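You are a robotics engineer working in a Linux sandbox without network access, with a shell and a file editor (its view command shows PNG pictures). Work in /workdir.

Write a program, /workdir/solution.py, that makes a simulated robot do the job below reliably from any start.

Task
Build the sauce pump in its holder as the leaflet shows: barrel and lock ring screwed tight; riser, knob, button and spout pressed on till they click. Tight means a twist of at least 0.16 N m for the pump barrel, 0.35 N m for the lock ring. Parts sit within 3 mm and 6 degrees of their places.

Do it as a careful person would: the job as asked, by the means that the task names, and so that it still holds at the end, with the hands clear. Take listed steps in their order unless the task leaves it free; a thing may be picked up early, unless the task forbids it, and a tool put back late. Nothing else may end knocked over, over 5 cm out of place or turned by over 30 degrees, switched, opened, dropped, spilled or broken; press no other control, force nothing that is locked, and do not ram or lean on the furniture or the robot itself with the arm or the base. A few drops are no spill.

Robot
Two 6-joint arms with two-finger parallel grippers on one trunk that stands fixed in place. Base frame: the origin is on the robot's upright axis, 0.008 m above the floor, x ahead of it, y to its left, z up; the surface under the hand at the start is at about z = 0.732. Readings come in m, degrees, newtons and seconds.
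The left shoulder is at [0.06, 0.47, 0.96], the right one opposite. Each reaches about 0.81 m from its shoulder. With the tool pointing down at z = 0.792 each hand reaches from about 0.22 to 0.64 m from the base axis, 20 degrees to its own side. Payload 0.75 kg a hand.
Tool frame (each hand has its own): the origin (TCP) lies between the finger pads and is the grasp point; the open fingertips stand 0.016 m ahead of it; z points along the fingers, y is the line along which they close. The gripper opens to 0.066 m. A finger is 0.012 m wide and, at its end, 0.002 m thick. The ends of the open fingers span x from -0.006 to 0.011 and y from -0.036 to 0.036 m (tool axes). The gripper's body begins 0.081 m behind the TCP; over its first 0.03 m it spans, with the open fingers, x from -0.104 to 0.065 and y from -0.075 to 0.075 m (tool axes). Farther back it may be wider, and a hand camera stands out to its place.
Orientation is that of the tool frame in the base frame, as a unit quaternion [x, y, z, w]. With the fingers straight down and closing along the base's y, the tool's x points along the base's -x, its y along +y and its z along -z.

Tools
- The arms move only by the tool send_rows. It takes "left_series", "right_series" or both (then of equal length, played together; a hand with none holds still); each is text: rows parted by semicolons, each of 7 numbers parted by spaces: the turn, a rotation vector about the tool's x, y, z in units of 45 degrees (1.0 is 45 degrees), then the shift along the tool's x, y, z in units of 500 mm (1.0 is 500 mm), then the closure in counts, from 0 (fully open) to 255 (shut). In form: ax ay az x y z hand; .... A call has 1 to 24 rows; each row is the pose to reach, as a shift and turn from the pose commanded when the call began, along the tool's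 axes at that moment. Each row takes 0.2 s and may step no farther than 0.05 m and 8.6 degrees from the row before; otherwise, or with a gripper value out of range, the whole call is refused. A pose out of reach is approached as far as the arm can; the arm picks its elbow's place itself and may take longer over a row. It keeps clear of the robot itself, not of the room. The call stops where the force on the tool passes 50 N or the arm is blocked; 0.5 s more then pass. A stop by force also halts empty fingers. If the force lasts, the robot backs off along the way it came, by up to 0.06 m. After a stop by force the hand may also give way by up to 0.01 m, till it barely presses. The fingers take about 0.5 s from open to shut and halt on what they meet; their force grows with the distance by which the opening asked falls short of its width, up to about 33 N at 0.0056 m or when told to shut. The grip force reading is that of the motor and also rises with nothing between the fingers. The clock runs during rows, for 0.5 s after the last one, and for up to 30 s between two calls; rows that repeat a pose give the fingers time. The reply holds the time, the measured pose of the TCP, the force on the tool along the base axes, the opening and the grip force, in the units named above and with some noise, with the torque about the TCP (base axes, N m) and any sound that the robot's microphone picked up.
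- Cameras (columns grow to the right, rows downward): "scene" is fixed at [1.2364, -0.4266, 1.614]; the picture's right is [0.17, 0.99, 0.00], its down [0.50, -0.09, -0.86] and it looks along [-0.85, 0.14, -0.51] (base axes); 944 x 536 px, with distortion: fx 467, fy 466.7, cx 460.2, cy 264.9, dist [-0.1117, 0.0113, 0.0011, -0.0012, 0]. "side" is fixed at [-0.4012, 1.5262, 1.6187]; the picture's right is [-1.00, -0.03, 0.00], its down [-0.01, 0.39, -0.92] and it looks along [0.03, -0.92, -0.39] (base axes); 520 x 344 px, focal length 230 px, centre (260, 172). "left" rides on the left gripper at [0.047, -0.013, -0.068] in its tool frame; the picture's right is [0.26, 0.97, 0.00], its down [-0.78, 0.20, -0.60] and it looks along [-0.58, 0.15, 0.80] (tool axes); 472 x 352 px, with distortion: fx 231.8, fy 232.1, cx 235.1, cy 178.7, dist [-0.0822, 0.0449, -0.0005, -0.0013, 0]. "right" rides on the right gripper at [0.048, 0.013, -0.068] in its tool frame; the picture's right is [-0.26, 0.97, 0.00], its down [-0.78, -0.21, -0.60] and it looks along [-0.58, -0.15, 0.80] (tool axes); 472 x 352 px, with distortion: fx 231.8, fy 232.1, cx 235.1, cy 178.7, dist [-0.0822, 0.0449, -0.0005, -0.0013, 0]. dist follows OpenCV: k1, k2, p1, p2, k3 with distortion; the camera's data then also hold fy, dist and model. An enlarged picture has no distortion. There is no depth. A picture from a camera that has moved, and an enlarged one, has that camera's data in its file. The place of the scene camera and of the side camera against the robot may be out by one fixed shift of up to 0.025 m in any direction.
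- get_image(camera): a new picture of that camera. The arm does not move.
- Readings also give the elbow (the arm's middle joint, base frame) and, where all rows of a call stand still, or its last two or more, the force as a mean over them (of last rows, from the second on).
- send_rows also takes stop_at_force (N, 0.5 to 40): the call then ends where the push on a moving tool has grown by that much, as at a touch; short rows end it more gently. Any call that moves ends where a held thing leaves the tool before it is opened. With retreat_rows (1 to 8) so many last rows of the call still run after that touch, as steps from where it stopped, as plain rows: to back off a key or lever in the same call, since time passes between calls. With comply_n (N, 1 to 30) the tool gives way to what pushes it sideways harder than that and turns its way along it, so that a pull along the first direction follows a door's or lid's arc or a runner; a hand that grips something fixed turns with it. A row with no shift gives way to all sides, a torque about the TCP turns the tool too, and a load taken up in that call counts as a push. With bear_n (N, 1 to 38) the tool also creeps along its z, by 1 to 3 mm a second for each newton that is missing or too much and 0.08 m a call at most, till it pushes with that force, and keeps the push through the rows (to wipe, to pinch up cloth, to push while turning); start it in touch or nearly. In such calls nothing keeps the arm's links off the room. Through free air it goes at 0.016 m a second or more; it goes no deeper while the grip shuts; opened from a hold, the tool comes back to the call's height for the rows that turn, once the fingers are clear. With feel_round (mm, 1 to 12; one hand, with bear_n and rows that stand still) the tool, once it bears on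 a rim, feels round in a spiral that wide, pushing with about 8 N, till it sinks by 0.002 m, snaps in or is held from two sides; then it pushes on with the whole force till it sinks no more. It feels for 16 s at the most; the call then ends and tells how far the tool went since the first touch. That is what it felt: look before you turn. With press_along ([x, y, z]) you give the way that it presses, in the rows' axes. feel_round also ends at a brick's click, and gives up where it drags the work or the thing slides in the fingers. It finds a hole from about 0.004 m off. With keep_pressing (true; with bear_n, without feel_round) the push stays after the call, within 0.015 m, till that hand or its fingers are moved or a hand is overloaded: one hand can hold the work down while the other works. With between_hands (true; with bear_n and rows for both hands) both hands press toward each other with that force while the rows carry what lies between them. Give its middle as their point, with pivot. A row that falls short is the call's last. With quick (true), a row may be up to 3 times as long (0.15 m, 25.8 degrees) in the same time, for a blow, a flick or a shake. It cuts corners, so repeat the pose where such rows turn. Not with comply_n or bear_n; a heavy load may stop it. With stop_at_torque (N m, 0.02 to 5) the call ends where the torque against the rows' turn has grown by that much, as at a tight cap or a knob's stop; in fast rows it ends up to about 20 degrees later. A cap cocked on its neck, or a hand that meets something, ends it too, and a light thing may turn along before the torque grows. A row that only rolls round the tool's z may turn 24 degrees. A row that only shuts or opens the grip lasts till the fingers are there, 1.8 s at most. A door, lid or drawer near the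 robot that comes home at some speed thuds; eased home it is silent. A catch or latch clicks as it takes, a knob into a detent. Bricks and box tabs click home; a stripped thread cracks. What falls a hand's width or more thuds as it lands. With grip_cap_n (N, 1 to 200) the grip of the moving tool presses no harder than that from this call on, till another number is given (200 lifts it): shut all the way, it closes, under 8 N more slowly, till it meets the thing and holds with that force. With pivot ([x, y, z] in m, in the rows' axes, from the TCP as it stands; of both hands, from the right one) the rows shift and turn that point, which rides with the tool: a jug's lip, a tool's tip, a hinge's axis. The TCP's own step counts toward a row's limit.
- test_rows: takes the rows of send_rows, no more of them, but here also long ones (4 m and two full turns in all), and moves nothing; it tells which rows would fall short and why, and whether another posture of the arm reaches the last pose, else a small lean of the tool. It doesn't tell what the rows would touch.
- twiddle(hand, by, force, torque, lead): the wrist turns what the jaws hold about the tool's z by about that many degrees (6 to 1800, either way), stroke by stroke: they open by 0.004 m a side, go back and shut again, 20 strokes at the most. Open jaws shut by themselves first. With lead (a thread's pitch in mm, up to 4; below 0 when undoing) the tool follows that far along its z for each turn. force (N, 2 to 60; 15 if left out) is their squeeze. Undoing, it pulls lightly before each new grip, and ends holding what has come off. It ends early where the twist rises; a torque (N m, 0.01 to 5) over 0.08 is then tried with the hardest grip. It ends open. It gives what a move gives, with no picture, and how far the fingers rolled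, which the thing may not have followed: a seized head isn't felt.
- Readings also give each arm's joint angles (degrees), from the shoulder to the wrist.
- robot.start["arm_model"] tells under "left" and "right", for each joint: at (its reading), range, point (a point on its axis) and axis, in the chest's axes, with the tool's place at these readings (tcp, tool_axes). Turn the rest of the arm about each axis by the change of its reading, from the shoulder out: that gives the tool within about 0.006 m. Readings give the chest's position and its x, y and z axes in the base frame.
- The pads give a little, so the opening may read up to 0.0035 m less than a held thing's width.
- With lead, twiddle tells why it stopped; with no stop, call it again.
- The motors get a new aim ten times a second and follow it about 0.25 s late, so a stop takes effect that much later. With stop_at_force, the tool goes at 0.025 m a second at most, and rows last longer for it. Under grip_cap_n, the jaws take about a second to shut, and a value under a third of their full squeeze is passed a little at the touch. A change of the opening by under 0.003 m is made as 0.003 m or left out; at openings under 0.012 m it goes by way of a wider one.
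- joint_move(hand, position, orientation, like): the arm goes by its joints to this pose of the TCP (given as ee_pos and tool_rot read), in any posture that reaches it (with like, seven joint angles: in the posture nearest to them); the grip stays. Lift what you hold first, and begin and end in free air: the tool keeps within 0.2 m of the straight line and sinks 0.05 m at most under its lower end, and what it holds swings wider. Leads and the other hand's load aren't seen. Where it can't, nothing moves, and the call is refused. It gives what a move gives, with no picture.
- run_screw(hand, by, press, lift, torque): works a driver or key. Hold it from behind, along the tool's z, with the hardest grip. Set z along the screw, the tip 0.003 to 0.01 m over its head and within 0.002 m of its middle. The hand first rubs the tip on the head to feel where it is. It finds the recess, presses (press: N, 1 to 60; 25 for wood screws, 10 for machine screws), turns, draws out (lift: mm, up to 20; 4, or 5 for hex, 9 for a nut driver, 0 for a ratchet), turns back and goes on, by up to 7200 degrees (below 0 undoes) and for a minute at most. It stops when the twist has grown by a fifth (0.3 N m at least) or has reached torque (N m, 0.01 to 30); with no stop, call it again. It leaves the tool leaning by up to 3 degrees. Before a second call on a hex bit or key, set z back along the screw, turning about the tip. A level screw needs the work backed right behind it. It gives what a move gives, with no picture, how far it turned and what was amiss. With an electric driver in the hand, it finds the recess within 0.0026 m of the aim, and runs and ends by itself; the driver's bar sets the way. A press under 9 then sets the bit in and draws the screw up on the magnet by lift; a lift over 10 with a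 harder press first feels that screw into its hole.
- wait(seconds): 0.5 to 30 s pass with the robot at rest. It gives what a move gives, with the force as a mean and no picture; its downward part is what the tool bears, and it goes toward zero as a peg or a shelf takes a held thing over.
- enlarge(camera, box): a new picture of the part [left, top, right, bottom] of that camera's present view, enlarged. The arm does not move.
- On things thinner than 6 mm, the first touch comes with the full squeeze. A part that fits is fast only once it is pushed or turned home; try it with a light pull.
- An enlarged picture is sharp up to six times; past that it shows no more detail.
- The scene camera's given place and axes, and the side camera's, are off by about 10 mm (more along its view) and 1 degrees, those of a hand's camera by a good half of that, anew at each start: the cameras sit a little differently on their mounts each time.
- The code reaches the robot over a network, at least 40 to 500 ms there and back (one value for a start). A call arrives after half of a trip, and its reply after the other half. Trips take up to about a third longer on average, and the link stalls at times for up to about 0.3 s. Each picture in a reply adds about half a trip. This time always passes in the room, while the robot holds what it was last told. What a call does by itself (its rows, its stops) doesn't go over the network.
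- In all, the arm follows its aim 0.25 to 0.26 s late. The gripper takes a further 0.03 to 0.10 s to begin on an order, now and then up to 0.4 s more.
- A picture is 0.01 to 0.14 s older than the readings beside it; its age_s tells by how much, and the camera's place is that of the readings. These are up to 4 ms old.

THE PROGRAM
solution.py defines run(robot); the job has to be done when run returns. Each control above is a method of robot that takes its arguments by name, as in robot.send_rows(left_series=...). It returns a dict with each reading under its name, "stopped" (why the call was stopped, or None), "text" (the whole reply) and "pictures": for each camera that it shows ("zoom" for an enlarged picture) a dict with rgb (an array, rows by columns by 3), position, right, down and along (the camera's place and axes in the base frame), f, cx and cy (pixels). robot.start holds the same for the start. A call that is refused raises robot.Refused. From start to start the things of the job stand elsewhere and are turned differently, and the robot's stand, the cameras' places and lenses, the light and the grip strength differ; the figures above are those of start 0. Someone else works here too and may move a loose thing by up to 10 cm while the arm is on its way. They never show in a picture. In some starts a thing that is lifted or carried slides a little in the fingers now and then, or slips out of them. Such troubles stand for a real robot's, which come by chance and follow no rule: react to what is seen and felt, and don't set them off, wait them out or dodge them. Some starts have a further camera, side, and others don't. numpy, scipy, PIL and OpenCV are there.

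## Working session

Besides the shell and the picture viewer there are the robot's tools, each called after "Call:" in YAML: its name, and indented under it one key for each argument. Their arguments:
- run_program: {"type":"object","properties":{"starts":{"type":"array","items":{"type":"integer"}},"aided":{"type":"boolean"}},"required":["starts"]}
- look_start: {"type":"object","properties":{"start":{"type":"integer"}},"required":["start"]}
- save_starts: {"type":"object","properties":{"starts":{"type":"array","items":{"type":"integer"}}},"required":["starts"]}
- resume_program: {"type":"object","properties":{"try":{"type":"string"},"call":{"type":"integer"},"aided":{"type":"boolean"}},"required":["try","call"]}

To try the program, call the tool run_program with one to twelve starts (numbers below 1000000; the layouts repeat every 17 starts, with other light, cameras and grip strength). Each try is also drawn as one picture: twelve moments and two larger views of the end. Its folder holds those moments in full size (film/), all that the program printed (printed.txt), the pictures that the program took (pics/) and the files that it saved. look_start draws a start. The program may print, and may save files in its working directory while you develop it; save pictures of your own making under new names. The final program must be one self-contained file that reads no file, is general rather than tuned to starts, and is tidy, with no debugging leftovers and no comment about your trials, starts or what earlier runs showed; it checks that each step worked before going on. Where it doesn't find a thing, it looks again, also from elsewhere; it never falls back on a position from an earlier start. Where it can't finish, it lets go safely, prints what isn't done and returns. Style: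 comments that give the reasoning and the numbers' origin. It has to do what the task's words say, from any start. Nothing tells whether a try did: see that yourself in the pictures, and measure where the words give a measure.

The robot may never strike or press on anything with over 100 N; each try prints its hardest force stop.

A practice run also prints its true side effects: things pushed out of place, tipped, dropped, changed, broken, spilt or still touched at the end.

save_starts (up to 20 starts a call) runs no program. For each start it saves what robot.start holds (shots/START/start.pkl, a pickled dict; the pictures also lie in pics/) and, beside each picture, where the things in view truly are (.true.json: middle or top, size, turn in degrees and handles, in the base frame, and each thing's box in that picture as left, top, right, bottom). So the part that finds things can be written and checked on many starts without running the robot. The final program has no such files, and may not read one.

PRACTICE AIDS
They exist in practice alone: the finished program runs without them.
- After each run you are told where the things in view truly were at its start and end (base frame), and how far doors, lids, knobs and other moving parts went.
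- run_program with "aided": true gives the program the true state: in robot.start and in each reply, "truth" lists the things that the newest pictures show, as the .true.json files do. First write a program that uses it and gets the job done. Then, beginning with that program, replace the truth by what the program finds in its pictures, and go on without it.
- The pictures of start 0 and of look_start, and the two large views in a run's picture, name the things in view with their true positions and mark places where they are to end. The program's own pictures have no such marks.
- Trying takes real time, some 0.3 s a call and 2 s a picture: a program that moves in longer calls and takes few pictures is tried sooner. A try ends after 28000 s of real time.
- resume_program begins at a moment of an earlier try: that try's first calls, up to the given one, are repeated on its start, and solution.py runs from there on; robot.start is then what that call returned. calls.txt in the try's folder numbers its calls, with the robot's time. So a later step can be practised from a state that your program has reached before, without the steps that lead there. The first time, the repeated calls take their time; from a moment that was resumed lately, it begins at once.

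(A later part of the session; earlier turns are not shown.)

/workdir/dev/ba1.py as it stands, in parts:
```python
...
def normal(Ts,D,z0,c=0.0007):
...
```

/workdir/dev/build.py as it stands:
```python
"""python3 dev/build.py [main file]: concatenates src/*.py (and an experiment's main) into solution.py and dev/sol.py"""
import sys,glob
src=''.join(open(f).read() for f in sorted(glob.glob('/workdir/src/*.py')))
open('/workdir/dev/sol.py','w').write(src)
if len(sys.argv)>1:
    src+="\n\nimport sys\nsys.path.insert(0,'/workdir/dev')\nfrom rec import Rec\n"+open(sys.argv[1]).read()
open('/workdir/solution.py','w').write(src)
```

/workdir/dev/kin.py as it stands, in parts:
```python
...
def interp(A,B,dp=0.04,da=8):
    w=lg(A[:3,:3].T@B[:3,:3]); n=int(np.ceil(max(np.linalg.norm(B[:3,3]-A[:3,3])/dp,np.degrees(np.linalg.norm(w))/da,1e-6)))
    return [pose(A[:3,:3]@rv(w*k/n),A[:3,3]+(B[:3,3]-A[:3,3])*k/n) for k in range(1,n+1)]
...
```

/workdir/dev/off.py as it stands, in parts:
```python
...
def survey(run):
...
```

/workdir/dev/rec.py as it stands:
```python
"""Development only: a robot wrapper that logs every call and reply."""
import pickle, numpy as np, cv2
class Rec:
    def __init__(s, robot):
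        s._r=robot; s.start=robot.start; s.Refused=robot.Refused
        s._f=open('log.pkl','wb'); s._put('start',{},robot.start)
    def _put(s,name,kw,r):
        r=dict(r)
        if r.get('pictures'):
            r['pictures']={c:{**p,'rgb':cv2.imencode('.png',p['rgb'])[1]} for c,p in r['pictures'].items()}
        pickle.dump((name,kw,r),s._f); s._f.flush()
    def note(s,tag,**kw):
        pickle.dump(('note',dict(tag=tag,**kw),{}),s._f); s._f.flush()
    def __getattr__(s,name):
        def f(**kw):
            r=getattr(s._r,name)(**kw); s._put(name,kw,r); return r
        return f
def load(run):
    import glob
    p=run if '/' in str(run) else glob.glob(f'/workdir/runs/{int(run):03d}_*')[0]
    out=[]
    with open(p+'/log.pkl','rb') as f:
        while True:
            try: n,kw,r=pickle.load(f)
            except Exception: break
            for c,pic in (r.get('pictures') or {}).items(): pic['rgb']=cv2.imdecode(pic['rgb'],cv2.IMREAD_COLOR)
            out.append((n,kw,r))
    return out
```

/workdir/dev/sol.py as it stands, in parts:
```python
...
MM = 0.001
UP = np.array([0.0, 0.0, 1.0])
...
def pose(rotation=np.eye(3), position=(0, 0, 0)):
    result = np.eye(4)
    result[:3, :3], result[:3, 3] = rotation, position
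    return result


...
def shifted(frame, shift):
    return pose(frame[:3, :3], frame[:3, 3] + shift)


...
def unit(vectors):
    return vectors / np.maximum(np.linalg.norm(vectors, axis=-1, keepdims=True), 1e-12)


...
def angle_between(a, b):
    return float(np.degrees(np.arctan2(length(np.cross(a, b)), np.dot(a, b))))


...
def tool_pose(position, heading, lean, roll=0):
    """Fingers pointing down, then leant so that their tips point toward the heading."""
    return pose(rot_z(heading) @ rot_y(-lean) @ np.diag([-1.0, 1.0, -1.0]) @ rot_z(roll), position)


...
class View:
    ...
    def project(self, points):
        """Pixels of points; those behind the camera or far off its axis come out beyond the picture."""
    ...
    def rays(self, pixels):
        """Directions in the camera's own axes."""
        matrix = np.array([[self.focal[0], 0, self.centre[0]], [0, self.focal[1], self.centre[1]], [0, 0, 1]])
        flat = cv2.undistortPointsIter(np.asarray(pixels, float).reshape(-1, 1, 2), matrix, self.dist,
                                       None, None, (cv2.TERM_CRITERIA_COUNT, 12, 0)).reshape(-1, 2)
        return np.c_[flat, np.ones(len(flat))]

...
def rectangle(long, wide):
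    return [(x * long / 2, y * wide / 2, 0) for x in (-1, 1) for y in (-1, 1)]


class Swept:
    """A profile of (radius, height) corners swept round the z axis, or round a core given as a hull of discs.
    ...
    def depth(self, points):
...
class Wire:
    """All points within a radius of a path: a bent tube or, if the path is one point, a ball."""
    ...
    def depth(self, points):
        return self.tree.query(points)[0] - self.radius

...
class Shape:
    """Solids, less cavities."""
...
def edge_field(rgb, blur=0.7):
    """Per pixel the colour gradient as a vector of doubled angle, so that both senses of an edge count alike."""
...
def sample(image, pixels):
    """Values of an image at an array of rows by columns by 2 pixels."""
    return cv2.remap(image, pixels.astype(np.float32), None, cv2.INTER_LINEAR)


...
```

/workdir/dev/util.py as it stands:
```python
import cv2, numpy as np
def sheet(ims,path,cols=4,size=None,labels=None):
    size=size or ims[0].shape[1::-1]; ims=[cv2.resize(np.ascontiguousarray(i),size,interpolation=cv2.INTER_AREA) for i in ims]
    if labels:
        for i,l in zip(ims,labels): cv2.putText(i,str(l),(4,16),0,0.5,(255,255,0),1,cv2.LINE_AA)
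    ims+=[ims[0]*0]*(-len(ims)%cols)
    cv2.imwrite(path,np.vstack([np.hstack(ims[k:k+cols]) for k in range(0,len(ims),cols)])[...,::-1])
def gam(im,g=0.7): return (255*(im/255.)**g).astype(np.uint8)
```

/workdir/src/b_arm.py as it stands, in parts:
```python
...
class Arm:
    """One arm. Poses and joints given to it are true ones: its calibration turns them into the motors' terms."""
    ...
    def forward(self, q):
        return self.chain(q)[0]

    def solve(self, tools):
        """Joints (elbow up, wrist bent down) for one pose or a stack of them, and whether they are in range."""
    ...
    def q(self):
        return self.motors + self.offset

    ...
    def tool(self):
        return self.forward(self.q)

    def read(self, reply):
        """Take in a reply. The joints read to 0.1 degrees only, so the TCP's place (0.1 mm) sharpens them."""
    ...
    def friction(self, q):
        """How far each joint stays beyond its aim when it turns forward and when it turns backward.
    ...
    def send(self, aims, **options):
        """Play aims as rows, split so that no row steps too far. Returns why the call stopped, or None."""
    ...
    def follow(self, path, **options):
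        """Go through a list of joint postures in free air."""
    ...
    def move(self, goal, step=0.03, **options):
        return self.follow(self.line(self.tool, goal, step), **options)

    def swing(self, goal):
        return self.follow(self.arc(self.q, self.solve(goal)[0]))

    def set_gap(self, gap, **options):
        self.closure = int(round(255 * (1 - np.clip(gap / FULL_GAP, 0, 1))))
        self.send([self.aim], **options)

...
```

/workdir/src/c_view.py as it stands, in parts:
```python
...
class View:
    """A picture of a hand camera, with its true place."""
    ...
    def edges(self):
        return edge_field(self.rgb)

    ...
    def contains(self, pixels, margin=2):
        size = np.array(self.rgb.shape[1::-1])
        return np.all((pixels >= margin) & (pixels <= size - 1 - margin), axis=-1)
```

```bash
cd /workdir && cat >> dev/rec.py <<'E'

def _names(G):
    out={}
    def add(k,v):
        if isinstance(v,type) and v.__module__==G['Arm'].__module__ or type(v).__name__ in('Shape','Kind'): out.setdefault(k,v)
    for k,v in G.items():
        add(k,v)
        if isinstance(v,dict) and k.isupper():
            for kk,vv in v.items(): add(f'{k}/{kk}',vv)
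    return out
def save_state(obj,path,G):
    ids={id(v):k for k,v in _names(G).items()}
    class P(pickle.Pickler):
        def persistent_id(s,o): return 'robot' if isinstance(o,Rec) else ids.get(id(o))
    with open(path,'wb') as f: P(f).dump(obj)
def load_state(path,G,robot=None):
    names={**_names(G),'robot':robot}
    class U(pickle.Unpickler):
        def persistent_load(s,k): return names[k]
    return U(open(path,'rb')).load()
E
cat > dev/exp_a.py <<'E'
import pickle,time,rec
def run(robot):
    robot=Rec(robot); np.set_printoptions(linewidth=200,suppress=True,precision=2)
    run='/workdir/runs/011_start21'
    robot.start['pictures']=rec.load(run)[0][2]['pictures']
    arms=[Arm(robot,'left'),Arm(robot,'right')]; table,cal=pickle.load(open(run+'/cal.pkl','rb'))
    for a,(o,m) in zip(arms,cal): a.offset,a.mount=o,m; a.aim=a.motors-np.mean(a.friction(a.motors),0)
    a=arms[0]; X=np.array([0.55,0.30,table])
    a.swing(tool_pose(X+[0,0,.2],-20,20)); a.swing(tool_pose(X+[0,0,.1],-20,20))
    p=a.tool[:3,3]
    for k in range(4): a.read(robot.wait(seconds=0.5)); print('drift',(a.tool[:3,3]-p)*1e3)
    q0=a.q.copy(); shots=[]
    for j in range(6):
        for s in(1,-1,1,-1):
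            d=np.eye(6)[j]*np.radians(2)*s; a.follow([q0+d,q0+d,q0+d/2,q0]); a.read(robot.wait(seconds=0.5))
            v=View(robot.enlarge(camera='left',box=[176,20,294,108])['pictures']['zoom'],a); shots.append((j,s,v.rgb,v.place,v.focal,v.centre,v.motors,a.motors))
    pickle.dump(shots,open('shots.pkl','wb'))
    for j in range(5):
        out=[]
        for s in(1,-1):
            d=np.eye(6)[j]*s; a.follow([q0-d*.03,q0-d*.03,q0-d*.015,q0]); m=a.motors[j]; o=[]
            for k in range(10): a.send([a.aim+d*np.radians(.05)]); o.append(np.degrees(a.motors[j]-m)*s)
            print('steps',j,s,np.array(o))
    a.set_gap(0); a.move(tool_pose(X+[0,0,.04],-20,20)); a.move(tool_pose(X+[0,0,.022],-20,20),step=.005)
    T=a.forward(a.aim)
    for k in list(range(2,42,2))+[30,20,10,0,-10]:
        a.send([a.solve(shifted(T,[0,0,-k*MM]))[0]]*3); print('press',k,(a.tool[:3,3]-X)*1e3,a.force,a.reply['left_moment'],np.degrees(a.aim-a.motors),a.reply['stopped'])
    print(a.reply['text'])
    a.move(shifted(a.tool,[0,0,.1]))
E
python3 dev/build.py dev/exp_a.py; tail -3 runs/011_start21/calls.txt | cut -c1-200
```

```text
68 97.5 s send_rows
69 97.5 s get_image
70 101.4 s send_rows
```

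Call:
resume_program:
  try: "011_start21"
  call: 70
  aided: true

```text
start 21: the program ran to its end; ended at 301 s after 217 calls; force stops 5, the hardest at 61 N; side effects: none; picture: runs/012_start21/film.png
truly, at the start (base frame, m): valve block middle [0.329, -0.041, 0.75], turned 70.0 degrees; valve ball middle [0.454, -0.425, 0.741], turned -127.0 degrees; valve ball middle [0.3, -0.283, 0.741], turned 42.0 degrees; return spring middle [0.417, 0.382, 0.755], turned 138.0 degrees; piston middle [0.451, 0.147, 0.786], turned 158.0 degrees; rod guide middle [0.322, 0.085, 0.745], turned -134.0 degrees; pump lid middle [0.418, -0.209, 0.74], turned -93.0 degrees; portion ring middle [0.296, -0.212, 0.737], turned 44.0 degrees; portion ring middle [0.502, -0.382, 0.737], turned -108.0 degrees; pump barrel middle [0.596, -0.077, 0.758], turned -1.0 degrees; riser pipe middle [0.444, -0.053, 0.752], turned -143.0 degrees; lock ring middle [0.316, 0.223, 0.744], turned -34.0 degrees; pump knob middle [0.323, -0.397, 0.744], turned -94.0 degrees; colour button middle [0.682, -0.289, 0.74], turned 57.0 degrees; spout middle [0.611, 0.112, 0.743], turned -74.0 degrees; drying board middle [0.575, -0.255, 0.744], turned -87.0 degrees
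truly, at the end (base frame, m): valve block middle [0.329, -0.041, 0.75], turned 70.0 degrees; valve ball middle [0.454, -0.425, 0.741], turned -127.0 degrees; valve ball middle [0.3, -0.283, 0.741], turned 42.0 degrees; return spring middle [0.417, 0.382, 0.755], turned 138.0 degrees; piston middle [0.451, 0.147, 0.786], turned 158.0 degrees; rod guide middle [0.322, 0.085, 0.745], turned -134.0 degrees; pump lid middle [0.418, -0.209, 0.74], turned -93.0 degrees; portion ring middle [0.296, -0.212, 0.737], turned 44.0 degrees; portion ring middle [0.502, -0.382, 0.737], turned -108.0 degrees; pump barrel middle [0.596, -0.077, 0.758], turned -1.0 degrees; riser pipe middle [0.444, -0.053, 0.752], turned -143.0 degrees; lock ring middle [0.316, 0.223, 0.744], turned -34.0 degrees; pump knob middle [0.323, -0.397, 0.744], turned -94.0 degrees; colour button middle [0.682, -0.289, 0.74], turned 57.0 degrees; spout middle [0.611, 0.112, 0.743], turned -74.0 degrees; pump leaflet middle [0.801, 0.046, 0.865], turned -92.0 degrees
 now the measured one
press 32 [ 2.36  1.64 13.6 ] [-22.3   8.   36.1] [0.33, 0.86, -0.05] [ 0.11  3.21 -1.25 -0.47 -0.97  0.74] None
press 34 [ 2.48  1.66 13.5 ] [-25.9   8.   39.9] [0.32, 0.94, -0.08] [ 0.1   3.47 -1.32 -0.4  -1.1   0.57] None
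press 36 [ 2.48  1.66 13.5 ] [-27.6  10.1  40.2] [0.37, 1.0, -0.08] [ 0.1   3.75 -1.38 -0.44 -1.32  0.61] None
press 38 [ 1.83  1.47 14.27] [-8.   2.  10.5] [-0.01, 0.17, -0.03] [ 0.01 -1.2  -0.4   0.01 -0.02  0.04] stopped in row 2 (left hand): the force on the tool passed its limit at 51 N (the readings are from after the stop); the commanded pose is now the measured one
press 40 [ 1.88  1.48 14.13] [-6.8  2.3 11.3] [0.01, 0.18, 0.02] [ 0.01 -1.2  -0.4   0.01 -0.02  0.04] stopped in row 3 (left hand): the force on the tool passed its limit at 61 N (the readings are from after the stop); the commanded pose is now the measured one
press 30 [ 1.84  1.52 14.22] [-6.8  1.9 10.2] [0.03, 0.19, -0.01] [ 0.01 -1.2  -0.4   0.01 -0.02  0.04] stopped in row 3 (left hand): the force on the tool passed its limit at 50 N (the readings are from after the stop); the commanded pose is now the measured one
press 20 [ 2.12  1.59 13.97] [-18.    5.4  24.7] [0.23, 0.47, 0.01] [ 0.1   1.58 -0.86 -0.3   0.09  0.45] None
press 10 [ 1.92  1.46 14.15] [-4.9  2.1 15. ] [0.02, 0.0, -0.01] [ 0.09  0.25 -0.67 -0.26  1.17  0.3 ] None
press 0 [-0.36  1.52 14.28] [ 1.8 -0.5  2.7] [-0.06, -0.27, -0.01] [ 0.12 -1.03 -0.28 -0.74  1.07  0.97] None
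press -10 [-4.29  2.44 14.31] [ 5.3 -1.7 -1.8] [-0.1, -0.24, 0.03] [ 0.13 -2.15 -0.2  -0.82  0.82  0.94] None
time_s: 299.6
left_ee_pos: [0.5463, 0.2939, 0.7513]
left_tool_rot: [0.205, 0.963, -0.019, 0.173]
left_ft_force: [5.3, -1.7, -1.8]
left_mean force: [5.35, -2.12, -1.42]
left_moment: [-0.1, -0.24, 0.03]
left_finger_gap: 0.0
left_grip_force: 0.1
left_joint angles: [20.2, 39.9, 0.0, 95.4, -1.6, 24.8, -2.5]
left_elbow: [0.283, 0.3879, 1.152]
right_ee_pos: [0.2493, -0.5018, 1.0677]
right_tool_rot: [0.086, 0.995, -0.003, 0.048]
right_ft_force: [1.7, 0.7, 1.5]
right_mean force: [0.89, -0.28, 2.05]
right_moment: [-0.02, 0.18, -0.01]
right_finger_gap: 0.066
right_grip_force: 0.1
right_joint angles: [-9.7, -35.5, 0.0, 120.2, 0.1, 89.8, 0.2]
right_elbow: [-0.0641, -0.449, 1.2391]
left joints allow a turn about the tool's z of: [170.0, -170.0]
chest position: [-0.0001, 0.0001, 0.9601]
chest axes: [[1.0, 0.0, 0.0], [0.0, 1.0, 0.0], [0.0, 0.0, 1.0]]
head pan, tilt: [4.1, 43.1]
stops so far: 5, the hardest at 61 N
```

```bash
cd /workdir && grep -v '^left\|^right' runs/012_start21/printed.txt | head -33 | cut -c1-150; python3 - <<'E'
import sys,pickle; sys.path.insert(0,'/workdir/dev')
from sol import *
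np.set_printoptions(linewidth=200,suppress=True,precision=2)
S=pickle.load(open('runs/012_start21/shots.pkl','rb')); t=0.7332
def top(s):
    v=View.__new__(View); v.rgb,v.place,v.focal,v.centre=s[2:6]; v.dist=np.zeros(5); v.eye=v.place[:3,3]; return v
v=top(S[0]); r=v.place[:3,:3]@v.rays([[236,176]])[0]; c=v.eye+r*(t-v.eye[2])/r[2]
x,y=np.meshgrid(np.arange(-.02,.02,.0002),np.arange(-.02,.02,.0002),indexing='ij'); G=c+np.stack([x,y,0*x],-1)
def im(s):
    g=np.log(sample(s[2].astype(np.float32).sum(-1),top(s).project(G))+1); return cv2.GaussianBlur(g,(0,0),1.5)-cv2.GaussianBlur(g,(0,0),12)
ref=im(S[0])
for k,s in enumerate(S):
    W=np.eye(2,3,dtype=np.float32); cc,W=cv2.findTransformECC(ref,im(s),W,cv2.MOTION_TRANSLATION)
    print(s[0],s[1],W[::-1,2]*.2,round(cc,2),end=' | ' if k%4<3 else '\n')
E
```

```text
drift [ 0.45 -0.56 -1.21]
drift [ 0.45 -0.56 -1.21]
drift [ 0.45 -0.56 -1.21]
drift [ 0.45 -0.56 -1.21]
steps 0 1 [0.03 0.16 0.16 0.28 0.41 0.45 0.45 0.43 0.52 0.6 ]
steps 0 -1 [0.13 0.13 0.26 0.26 0.3  0.3  0.34 0.34 0.38 0.5 ]
steps 1 1 [0.02 0.07 0.05 0.44 0.45 0.57 0.57 0.57 0.57 0.64]
steps 1 -1 [0.05 0.05 0.05 0.25 0.24 0.3  0.32 0.32 0.31 0.56]
steps 2 1 [0.05 0.18 0.48 0.48 0.48 0.55 0.67 0.64 0.7  0.7 ]
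steps 2 -1 [0.11 0.15 0.48 0.49 0.49 0.5  0.5  0.59 0.59 0.8 ]
steps 3 1 [0.  0.  0.  0.  0.  0.2 0.6 0.9 0.9 0.9]
steps 3 -1 [0.  0.  0.  0.  0.  0.  0.  0.2 0.3 0.3]
steps 4 1 [0.2  0.39 0.39 0.59 0.77 0.77 0.77 0.77 0.77 0.78]
steps 4 -1 [-0.    0.    0.01  0.01  0.01  0.01  0.72  0.71  0.71  0.71]
press 2 [ 0.45  0.24 19.34] [ 0.5 -1.1  2.2] [0.1, 0.15, 0.02] [-0.14 -0.2  -0.19  0.23  0.32 -0.01] None
press 4 [ 0.14  0.4  17.05] [-0.6 -0.9  2.2] [0.09, 0.21, 0.01] [-0.13 -0.22 -0.17  0.21  0.21  0.02] None
press 6 [-0.23  0.41 14.81] [-1.3  0.3  2.8] [0.02, 0.19, 0.04] [-0.15 -0.22 -0.23  0.18  0.23  0.05] None
press 8 [-0.05  0.34 14.55] [-2.3  1.2  4.8] [0.08, 0.25, 0.02] [-0.15  0.   -0.26  0.15  0.1   0.08] None
press 10 [ 0.07  0.44 14.45] [-6.5  2.7  9.6] [0.12, 0.31, 0.01] [-0.13  0.26 -0.31  0.13 -0.05  0.1 ] None
press 12 [ 0.06  0.46 14.36] [-9.4  3.7 13.9] [0.14, 0.42, 0.02] [-0.15  0.51 -0.34  0.2  -0.29  0.03] None
press 14 [ 0.33  0.68 13.76] [-11.8   4.7  18.7] [0.18, 0.49, 0.05] [-0.12  0.69 -0.34  0.18 -0.41  0.06] None
press 16 [ 0.4   0.69 13.68] [-16.1   6.   22.1] [0.2, 0.58, 0.03] [-0.11  0.94 -0.37  0.16 -0.64  0.09] None
press 18 [ 0.49  0.69 13.69] [-18.3   7.2  24.9] [0.25, 0.74, -0.01] [-0.11  1.21 -0.39  0.13 -0.86  0.12] None
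press 20 [ 0.52  0.71 13.57] [-19.9   7.7  26.9] [0.26, 0.72, 0.0] [-0.12  1.48 -0.47  0.2  -1.01  0.15] None
press 22 [ 0.6   0.72 13.5 ] [-23.5   7.8  31.1] [0.29, 0.83, 0.01] [-0.12  1.73 -0.5   0.17 -1.23  0.18] None
press 24 [ 0.68  0.82 13.5 ] [-26.5   9.7  33.5] [0.34, 0.92, 0.0] [-0.1   2.   -0.53  0.14 -1.46  0.11] None
press 26 [ 0.8   0.83 13.4 ] [-28.7  11.4  36.3] [0.35, 0.95, -0.02] [-0.1   2.27 -0.6   0.12 -1.59  0.14] None
press 28 [ 0.68  1.5  14.16] [0.  1.1 3.8] [0.05, 0.15, 0.0] [ 0.01 -1.2  -0.4   0.01 -0.02  0.04] stopped in row 2 (left hand): the force on the tool
press 30 [ 1.87  1.26 14.17] [ 1.  -0.6  6.1] [0.07, 0.25, 0.03] [ 0.01 -1.2  -0.4   0.01 -0.02  0.04] stopped in row 3 (left hand): the force on the 
press 32 [ 2.36  1.64 13.6 ] [-22.3   8.   36.1] [0.33, 0.86, -0.05] [ 0.11  3.21 -1.25 -0.47 -0.97  0.74] None
press 34 [ 2.48  1.66 13.5 ] [-25.9   8.   39.9] [0.32, 0.94, -0.08] [ 0.1   3.47 -1.32 -0.4  -1.1   0.57] None
press 36 [ 2.48  1.66 13.5 ] [-27.6  10.1  40.2] [0.37, 1.0, -0.08] [ 0.1   3.75 -1.38 -0.44 -1.32  0.61] None
press 38 [ 1.83  1.47 14.27] [-8.   2.  10.5] [-0.01, 0.17, -0.03] [ 0.01 -1.2  -0.4   0.01 -0.02  0.04] stopped in row 2 (left hand): the force on th
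0 1 [ 0. -0.] 1.0 | 0 -1 [-2.8  -0.66] 0.79 | 0 1 [ 3.68 -1.82] 0.86 | 0 -1 [-1.25  0.5 ] 0.87
1 1 [-1.39  0.33] 0.86 | 1 -1 [-1.57 -0.82] 0.84 | 1 1 [-0.41  0.16] 0.92 | 1 -1 [-2.3 -0.2] 0.82
2 1 [ 0.11 -0.33] 0.93 | 2 -1 [-0.38 -0.16] 0.92 | 2 1 [-3.06 -0.45] 0.8 | 2 -1 [ 1.81 -1.39] 0.88
3 1 [-0.41 -0.38] 0.92 | Traceback (most recent call last):
  File "<stdin>", line 13, in <module>
cv2.error: OpenCV(4.12.0) /io/opencv/modules/video/src/ecc.cpp:589: error: (-7:Iterations do not converge) The algorithm stopped before its convergence. The correlation is going to be minimized. Images may be uncorrelated or non-overlapped in function 'findTransformECC'
```

```bash
cd /workdir
cat > src/f_parts.py <<'E'


# ---------------------------------------------------------------- the parts
# Measured in close-ups. Each part's frame is at its foot, z up as it sits in the pump. The pump's own frame is the
# holder's: on the table under the barrel, x toward the riser.

SPAN = 66  # from the barrel's axis to the riser's
EGG = ((0, 0, 10), (SPAN, 0, 0))


def bore(radius, top, *floors, x=0):
    """A round cavity, open above; floors are (radius, height) from the deepest up."""
    steps = [corner for (r, z), (_, above) in zip(floors, floors[1:]) for corner in ((r, z), (r, above))]
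    return Swept([(0, floors[0][1]), *steps, floors[-1], (radius, top), (radius, top + 2), (0, top + 2)], at=(x, 0, 0))


class Kind:
    """A kind of thing: its shape, its colour, and the ways in which it can lie on a table, the usual ones first."""

    def __init__(self, name, colour, shape, usual=(0,), is_round=True, count=1):
        self.name, self.colour, self.shape, self.is_round, self.count = name, colour, shape, is_round, count
        self.usual = usual

    @cached_property
    def rests(self):
        """Poses on the faces of the convex hull that have the centre of mass above them."""
        points = self.shape.points
        cloud = np.random.default_rng(0).uniform(points.min(0), points.max(0), (20000, 3))
        centre = cloud[self.shape.depth(cloud) < 0].mean(0)
        if self.is_round:
            ups = np.array([[np.sin(a), 0, np.cos(a)] for a in np.radians(range(181))])
        else:
            ups = np.unique(-ConvexHull(points).equations[:, :3].round(3), axis=0)
            ups = unit(ups)
        heights = ups @ centre - (ups @ points.T).min(1)
        lowest_near = np.where(ups @ ups.T > np.cos(np.radians(12)), heights, 1).argmin(1)
        rests = []
        for up in ups[lowest_near == np.arange(len(ups))]:
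            rotation = Rotation.align_vectors(UP, up)[0].as_matrix()
            foot = np.r_[(rotation @ self.shape.middle)[:2], (points @ up).min()]
            rests.append(pose(rotation, -foot))
        return rests


def coil():
    turns = np.linspace(0, 7, 170)
    return np.c_[15.6 * np.cos(2 * np.pi * turns), 15.6 * np.sin(2 * np.pi * turns),
                 np.interp(turns, [0, 1, 6, 7], [1.4, 4.2, 40.8, 43.6])]


HOLDER = Kind("holder", "black", is_round=False, shape=Shape(
    Swept([(0, 0), (0.01, 0), (0.01, 4), (0, 4)], rectangle(172, 116), at=(28, 0, 0)),
    Swept([(18.7, 4), (29.5, 4), (29.5, 18), (18.7, 18)], EGG)))
BOARD = Kind("drying board", "blue", is_round=False, shape=Shape(
    Swept([(0, 0), (0.01, 0), (0.01, 6), (0, 6)], rectangle(210, 90))))
BLOCK = Kind("valve block", "white", is_round=False, shape=Shape(
    Swept([(0, 0), (17.9, 0), (17.9, 34), (0, 34)], EGG),
    cavities=[bore(22.8, 34, (8.7, 12), (22.8, 18.3)), bore(12.8, 34, (8.5, 4), (12.8, 17.3), x=SPAN)]))
BALL = Kind("valve ball", "steel", Shape(Wire([(0, 0, 8)], 8)), count=2)
BARREL = Kind("pump barrel", "steel", usual=(90,), shape=Shape(Swept(
    [(17.8, 0), (21.5, 0), (21.5, 9.1), (21.5, 76), (26.7, 76), (26.7, 85.5), (21.3, 85.5), (21.3, 101), (17.8, 101)])))
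RISER = Kind("riser pipe", "steel", usual=(90,), shape=Shape(Swept(
    [(5.8, 0), (11.8, 0), (11.8, 79.5), (15.8, 79.5), (15.8, 85), (11.9, 85), (11.9, 92), (8.8, 92), (8.8, 108),
     (7.8, 109), (5.8, 109)])))
SPRING = Kind("return spring", "steel", Shape(Swept([(14.2, 0.7), (17, 0.7), (17, 43), (14.2, 43)])))
PISTON = Kind("piston", "white", Shape(Swept(
    [(0, 0), (13, 0), (13, 2.5), (17.4, 2.5), (17.4, 7.5), (17.4, 10.4), (17.4, 16), (4.5, 16), (4.5, 95), (3.2, 95),
     (3.2, 105), (2.2, 106), (0, 106)])))
GUIDE = Kind("rod guide", "yellow", Shape(Swept(
    [(5.1, 0), (17, 0), (17, 10.3), (20.9, 10.3), (20.9, 13.8), (11, 13.8), (11, 23.6), (10.6, 24), (5.9, 24),
     (5.1, 23.2)])))
LID = Kind("pump lid", "steel", is_round=False, shape=Shape(
    Swept([(0, 0), (74.8, 0), (74.8, 14), (71.9, 14), (71.9, 2), (0, 2)], at=(22, 0, 0)),
    cavities=[bore(22.8, 2, (22.8, -2)), bore(13, 2, (13, -2), x=SPAN)]))
LOCK_RING = Kind("lock ring", "black", Shape(Swept(
    [(22, 0), (28.2, 0), (28.2, 18.8), (27.2, 19), (27.2, 22), (13, 22), (12.2, 21.2), (12.2, 18), (22, 18)])))
RING = Kind("portion ring", "green", count=2, shape=Shape(Swept(
    [(5, 0.8), (5.9, 0), (12, 0.3), (12, 8.7), (5.9, 9), (5, 8.2)])))
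KNOB = Kind("pump knob", "black", Shape(Swept(
    [(0, 10), (3.5, 10), (3.5, 0), (10.8, 0), (10.8, 11.2), (21, 15), (21, 17.7), (21, 22.6), (20.5, 23), (14.2, 23),
     (13.4, 22.2), (13.4, 18), (0, 18)])))
BUTTON = Kind("colour button", "red", Shape(Swept([(0, 0), (12.3, 0), (12.9, 0.8), (12.9, 12.4), (10.4, 15), (0, 15)])))
SPOUT = Kind("spout", "steel", usual=(90, 180), is_round=False, shape=Shape(
    Swept([(0, 17), (9.3, 17), (9.3, 0), (13.5, 0), (13.5, 19.1), (13.5, 29.3), (9.2, 34), (0, 34)]),
    Wire([(13, 0, 26), (42, 0, 27), (46.8, 0, 25.3), (50.9, 0, 18.5)], 4.5)))
PARTS = (BLOCK, BALL, BARREL, RISER, SPRING, PISTON, GUIDE, LID, LOCK_RING, RING, KNOB, BUTTON, SPOUT)
E
cat > src/i_find.py <<'E'


# ---------------------------------------------------------------- finding things

class Chart:
    """The table seen from above, merged from many views.

    Each view is laid on a stack of level planes. A thing's level edges fall together only on the plane at their own
    height, where they add up, while shadows, glints and edges at other heights blur away.
    """
    CELL, LAYER, LAYERS = 1.5 * MM, 4 * MM, 15

    def __init__(self, views, table, low, high):
        self.table, self.low = table, np.array(low)
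        size = 8 * np.ceil((np.array(high) - low) / self.CELL / 8).astype(int)
        self.edges = np.zeros((self.LAYERS, *size, 2), np.float32)
        self.colours = np.zeros((self.LAYERS, *size, 3), np.float32)
        self.seen = np.zeros((self.LAYERS, *size), np.float32)
        coarse = self.low + (np.stack(np.indices(size // 8), -1) * 8 + 3.5) * self.CELL
        for view in views:
            self.add(view, coarse)
        self.edges /= self.seen[..., None] + 0.3
        self.colours /= self.seen[..., None] + 1e-6

    def add(self, view, coarse):
        clear = view.clear().astype(np.float32)
        picture = np.dstack([view.rgb.astype(np.float32), clear])
        for layer in range(self.LAYERS):
            grid = np.dstack([coarse, np.full(coarse.shape[:2], self.table + layer * self.LAYER)])
            pixels, away = view.project(grid), np.linalg.norm(grid - view.eye, axis=-1)
            # Steep, near views show a thing most as it looks from above.
            weight = np.clip(((view.eye[2] - grid[..., 2]) / away - 0.6) / 0.3, 0, 1) * np.minimum(0.3 / away, 1) ** 2
            rows, columns = np.nonzero(weight * view.contains(pixels, -10))
            if not len(rows):
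                continue
            part = np.s_[rows.min():rows.max() + 1, columns.min():columns.max() + 1]
            cells = layer, *[slice(8 * span.start, 8 * span.stop) for span in part]
            pixels, weight = (cv2.resize(a[part].astype(np.float32), None, fx=8, fy=8) for a in (pixels, weight))
            flat = sample(picture, pixels)
            weight *= cv2.erode(flat[..., 3], np.ones((5, 5)), borderValue=0)
            if layer == 0:
                bare = np.median(flat[::4, ::4, :3][weight[::4, ::4] > 0], axis=0) if weight[::4, ::4].any() else None
            if bare is None:
                return
            field = edge_field(flat[..., :3])
            self.edges[cells] += field * (weight / (np.hypot(field[..., 0], field[..., 1]) + 0.35))[..., None]
            self.colours[cells] += np.log((flat[..., :3] + 8) / (bare + 8)) * weight[..., None]
            self.seen[cells] += weight
E
python3 dev/build.py; cat > tmp/d1.py <<'E'
import sys; sys.path.insert(0,'/workdir/dev')
from off import *
for k in PARTS: print(k.name,[(round(angle_between(r[:3,2],UP)),round(r[2,3]*1e3)) for r in k.rests][:12])
ims=[]
for s in(18,22):
    arms,views,t,truth=survey(f'/workdir/runs/011_start{s}'); t0=time.time()
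    c=Chart(views,t,(.18,-.75),(.86,.72)); print(time.time()-t0)
    ims.append(np.clip(np.exp(c.colours[3])*[150,125,110],0,255).astype(np.uint8)[::-1,::-1])
    ims.append(np.dstack([np.clip(np.hypot(*c.edges[l].transpose(2,0,1))*400,0,255) for l in(1,4,7)]).astype(np.uint8)[::-1,::-1])
sheet(ims,'/workdir/tmp/a.png',cols=2)
E
python3 tmp/d1.py
```

```text
valve block [(90, 28), (90, 28), (180, 34), (0, 0)]
valve ball [(22, 0), (68, 4), (113, 11), (158, 15)]
pump barrel [(0, 0), (86, 21), (180, 101)]
riser pipe [(0, 0), (87, 12), (180, 109)]
return spring [(0, -1), (90, 17), (180, 43)]
piston [(0, 0), (99, 20)]
rod guide [(0, 0), (69, 16), (136, 25), (180, 24)]
pump lid [(90, 96), (180, 14), (0, 0)]
lock ring [(0, 0), (90, 28), (180, 22)]
portion ring [(0, 0), (90, 12), (180, 9)]
pump knob [(0, 0), (56, 9), (180, 23)]
colour button [(0, 0), (90, 13), (180, 15)]
spout [(106, 54), (68, 41), (68, 41), (106, 54), (120, 55), (120, 55), (138, 50), (138, 50), (23, 5), (48, 10), (48, 10), (90, 14)]
6.85448694229126
7.062389135360718
```

View /workdir/tmp/a.png

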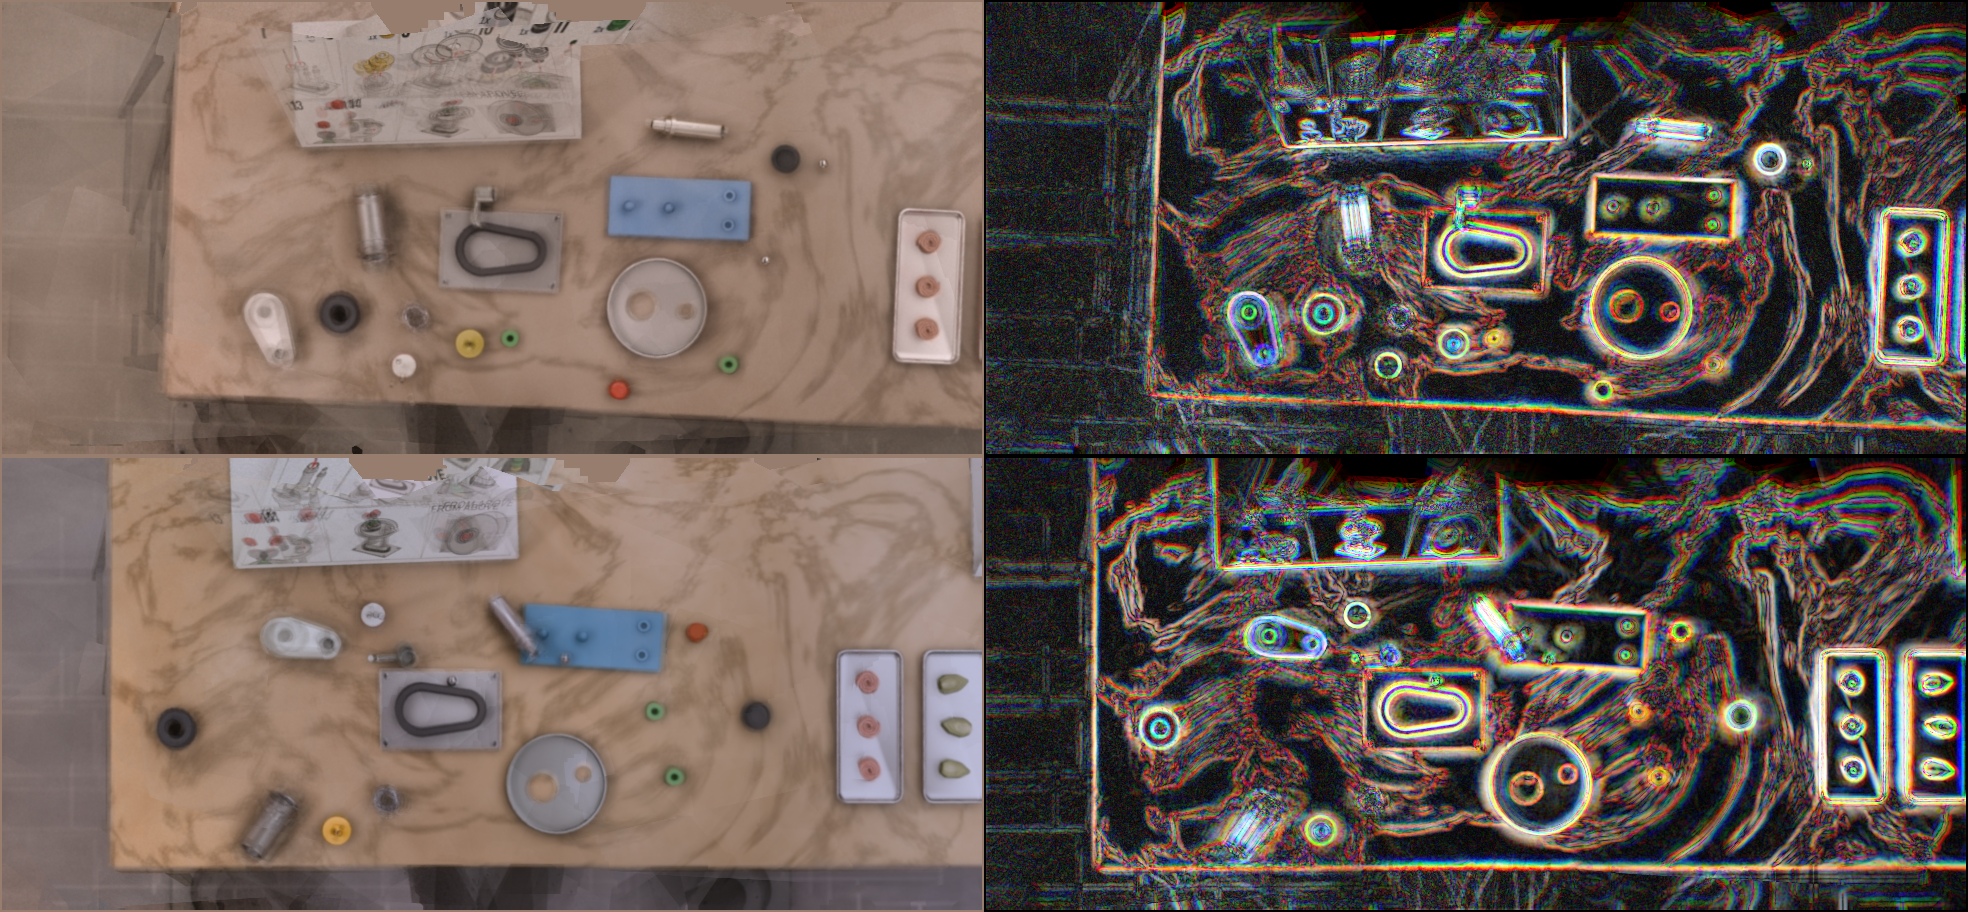

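```bash
cd /workdir && python3 - <<'E'
p='src/f_parts.py'; s=open(p).read()
a=s.index('class Kind:'); b=s.index('HOLDER = Kind')
s=s[:a]+'''class Kind:
    """A kind of thing. symmetry is "none", "round", "reversible" (round, with like ends) or "ball"."""

    def __init__(self, name, colour, symmetry, shape, usual=(0,), count=1):
        self.name, self.colour, self.symmetry, self.shape = name, colour, symmetry, shape
        self.usual, self.count = usual, count

    @cached_property
    def rests(self):
        """Its poses on a level top, middle over the origin: upright, and where else its centre of mass lies low."""
        chance, points = np.random.default_rng(0), self.shape.points
        cloud = chance.uniform(points.min(0), points.max(0), (20000, 3))
        centre = cloud[self.shape.depth(cloud) < 0].mean(0)
        if self.symmetry == "none":
            ups = unit(np.vstack([np.unique(-ConvexHull(points).equations[:, :3].round(2), axis=0),
                                  chance.normal(size=(1500, 3))]))
        else:
            last = {"round": 180, "reversible": 90, "ball": 0}[self.symmetry]
            ups = np.array([[np.sin(a), 0, np.cos(a)] for a in np.radians(range(last + 1))])
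        heights = ups @ centre - (ups @ points.T).min(1)
        steady = np.where(ups @ ups.T > np.cos(np.radians(14)), heights, 1).argmin(1) == np.arange(len(ups))
        rests = []
        for up in [UP, *ups[steady & (heights < 2.2 * heights.min()) & (ups[:, 2] < 0.95)]]:
            rotation = Rotation.align_vectors(UP, up)[0].as_matrix()
            rests.append(pose(rotation, -np.r_[(rotation @ self.shape.middle)[:2], (points @ up).min()]))
        return rests


'''+'''HOLDER = Kind("holder", "black", "none", Shape(
    Swept([(0, 0), (0.01, 0), (0.01, 4), (0, 4)], rectangle(172, 116), at=(28, 0, 0)),
    Swept([(18.7, 4), (29.5, 4), (29.5, 18), (18.7, 18)], EGG),
    *[Swept([(0, 4), (4.2, 4), (4.2, 7), (0, 7)], at=(x, y, 0)) for x in (-49, 105) for y in (-49, 49)]))
BOARD = Kind("drying board", "blue", "none", Shape(
    Swept([(0, 0), (0.01, 0), (0.01, 6), (0, 6)], rectangle(210, 90)),
    *[Swept([(0, 6), (8, 6), (8, 22), (0, 22)], at=(x, 0, 0)) for x in (-75, -17)],
    *[Swept([(5.2, 6), (9, 6), (9, 10), (5.2, 10)], at=(75, y, 0)) for y in (-22, 22)]))
BLOCK = Kind("valve block", "white", "none", Shape(
    Swept([(0, 0), (17.9, 0), (17.9, 34), (0, 34)], EGG),
    cavities=[bore(22.8, 34, (8.7, 12), (22.8, 18.3)), bore(12.8, 34, (8.5, 4), (12.8, 17.3), x=SPAN)]))
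BALL = Kind("valve ball", "steel", "ball", Shape(Wire([(0, 0, 8)], 8)), count=2)
BARREL = Kind("pump barrel", "steel", "round", Shape(Swept(
    [(17.8, 0), (21.5, 0), (21.5, 9.1), (21.5, 76), (26.7, 76), (26.7, 85.5), (21.3, 85.5), (21.3, 101), (17.8, 101)]
)), usual=(90,))
RISER = Kind("riser pipe", "steel", "round", Shape(Swept(
    [(5.8, 0), (11.8, 0), (11.8, 79.5), (15.8, 79.5), (15.8, 85), (11.9, 85), (11.9, 92), (8.8, 92), (8.8, 108),
     (7.8, 109), (5.8, 109)])), usual=(90,))
SPRING = Kind("return spring", "steel", "reversible", Shape(Swept([(14.2, 0), (17, 0), (17, 43), (14.2, 43)])))
PISTON = Kind("piston", "white", "round", Shape(Swept(
    [(0, 0), (13, 0), (13, 2.5), (17.4, 2.5), (17.4, 7.5), (17.4, 10.4), (17.4, 16), (4.5, 16), (4.5, 95), (3.2, 95),
     (3.2, 105), (2.2, 106), (0, 106)])))
GUIDE = Kind("rod guide", "yellow", "round", Shape(Swept(
    [(5.1, 0), (17, 0), (17, 10.3), (20.9, 10.3), (20.9, 13.8), (11, 13.8), (11, 23.6), (10.6, 24), (5.9, 24),
     (5.1, 23.2)])))
LID = Kind("pump lid", "steel", "none", Shape(
    Swept([(0, 0), (74.8, 0), (74.8, 14), (71.9, 14), (71.9, 2), (0, 2)], at=(22, 0, 0)),
    cavities=[bore(22.8, 2, (22.8, -2)), bore(13, 2, (13, -2), x=SPAN)]))
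LOCK_RING = Kind("lock ring", "black", "round", Shape(Swept(
    [(22, 0), (28.2, 0), (28.2, 18.8), (27.2, 19), (27.2, 22), (13, 22), (12.2, 21.2), (12.2, 18), (22, 18)])))
RING = Kind("portion ring", "green", "reversible", Shape(Swept(
    [(5, 0.8), (5.9, 0), (12, 0.3), (12, 8.7), (5.9, 9), (5, 8.2)])), count=2)
KNOB = Kind("pump knob", "black", "round", Shape(Swept(
    [(0, 10), (3.5, 10), (3.5, 0), (10.8, 0), (10.8, 11.2), (21, 15), (21, 17.7), (21, 22.6), (20.5, 23), (14.2, 23),
     (13.4, 22.2), (13.4, 18), (0, 18)])))
BUTTON = Kind("colour button", "red", "round", Shape(Swept(
    [(0, 0), (12.3, 0), (12.9, 0.8), (12.9, 12.4), (10.4, 15), (0, 15)])))
SPOUT = Kind("spout", "steel", "none", Shape(
    Swept([(0, 17), (9.3, 17), (9.3, 0), (13.5, 0), (13.5, 19.1), (13.5, 29.3), (9.2, 34), (0, 34)]),
    Wire([(13, 0, 26), (42, 0, 27), (46.8, 0, 25.3), (50.9, 0, 18.5)], 4.5)), usual=(90, 180))
PARTS = (BLOCK, BALL, BARREL, RISER, SPRING, PISTON, GUIDE, LID, LOCK_RING, RING, KNOB, BUTTON, SPOUT)
'''
open(p,'w').write(s)
E
python3 dev/build.py; cat > tmp/d2.py <<'E'
import sys; sys.path.insert(0,'/workdir/dev')
from off import *
np.set_printoptions(linewidth=200,suppress=True,precision=2)
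for k in (SPOUT,BLOCK,LID,PISTON,RING): print(k.name,[(round(angle_between(r[:3,2],UP)),round(r[2,3]*1e3)) for r in k.rests][:12])
import collections; D=collections.defaultdict(list)
for s in range(17,26):
    run=f'/workdir/runs/011_start{s}'; arms,views,t,truth=survey(run)
    c=Chart(views,t,(.18,-.75),(.86,.72)); np.savez(run+'/chart.npz',e=c.edges.astype(np.float16),c=c.colours.astype(np.float16),s=c.seen.astype(np.float16))
    for x in truth:
        top=x['foot_top_z'][1]-t; top=0.016 if x['name']=='piston' else top; r=min(x['size'][:2])*.37
        C=c.colours[min(int(top/.004+.5),14)]; i,j=np.indices(C.shape[:2]); d=np.hypot(.18+i*.0015-x['centre'][0],-.75+j*.0015-x['centre'][1])
        m=(d<r)&(d>r*.5)
        if m.any(): v=np.median(C[m],0); D[x['name']].append([v.mean(),v[0]-v[1],v[2]-v[1]])
for n,v in D.items(): v=np.array(v); print(f'{n:18s}',len(v),'L',np.percentile(v[:,0],[0,50,100]),'r-g',np.percentile(v[:,1],[0,50,100]),'b-g',np.percentile(v[:,2],[0,50,100]))
E
python3 tmp/d2.py
```

```text
spout [(0, 0), (90, 13), (90, 13), (180, 34)]
valve block [(0, 0), (90, 28), (90, 28), (180, 34), (105, 36)]
pump lid [(0, 0)]
piston [(0, 0), (99, 20)]
portion ring [(0, 0)]
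valve block        9 L [0.26 0.5  0.64] r-g [-0.25 -0.14 -0.09] b-g [0.04 0.19 0.26]
valve ball         18 L [-0.39 -0.14 -0.05] r-g [-0.12 -0.01  0.04] b-g [-0.07  0.01  0.34]
return spring      9 L [-0.52 -0.21 -0.05] r-g [-0.14 -0.05  0.02] b-g [0.01 0.09 0.22]
piston             9 L [0.25 0.35 0.43] r-g [-0.23 -0.15 -0.07] b-g [0.04 0.19 0.28]
rod guide          9 L [-0.17  0.06  0.24] r-g [-0.04  0.04  0.11] b-g [-0.99 -0.42 -0.05]
pump lid           9 L [-0.03  0.26  0.42] r-g [-0.23 -0.12 -0.02] b-g [0.02 0.14 0.24]
portion ring       18 L [-0.38 -0.22 -0.1 ] r-g [-0.72 -0.43 -0.23] b-g [-0.57 -0.24 -0.09]
pump barrel        9 L [-0.14  0.07  0.28] r-g [-0.14 -0.08 -0.02] b-g [-0.01  0.09  0.2 ]
riser pipe         9 L [-0.04  0.15  0.2 ] r-g [-0.18 -0.07 -0.03] b-g [-0.    0.1   0.15]
lock ring          9 L [-0.74 -0.57 -0.35] r-g [-0.19 -0.1  -0.02] b-g [-0.    0.14  0.26]
pump knob          9 L [-0.95 -0.68 -0.5 ] r-g [-0.21 -0.08 -0.04] b-g [0.01 0.13 0.23]
colour button      9 L [-0.48 -0.4  -0.22] r-g [0.53 0.68 1.02] b-g [-0.55 -0.27  0.08]
spout              9 L [-0.41 -0.22 -0.04] r-g [-0.03 -0.    0.04] b-g [-0.04  0.04  0.09]
ham rose           26 L [-0.08  0.14  0.32] r-g [0.01 0.14 0.22] b-g [-0.01  0.07  0.21]
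pump leaflet       9 L [0.  0.  0.3] r-g [-0.08  0.    0.  ] b-g [0.   0.   0.16]
drying board       9 L [-0.08  0.06  0.25] r-g [-0.61 -0.41 -0.29] b-g [0.28 0.38 0.45]
ham dish           7 L [0.02 0.45 0.62] r-g [-0.23 -0.16 -0.05] b-g [0.05 0.21 0.26]
artichoke quarter  6 L [-0.06  0.    0.2 ] r-g [-0.14 -0.08 -0.03] b-g [-0.05 -0.02  0.  ]
```

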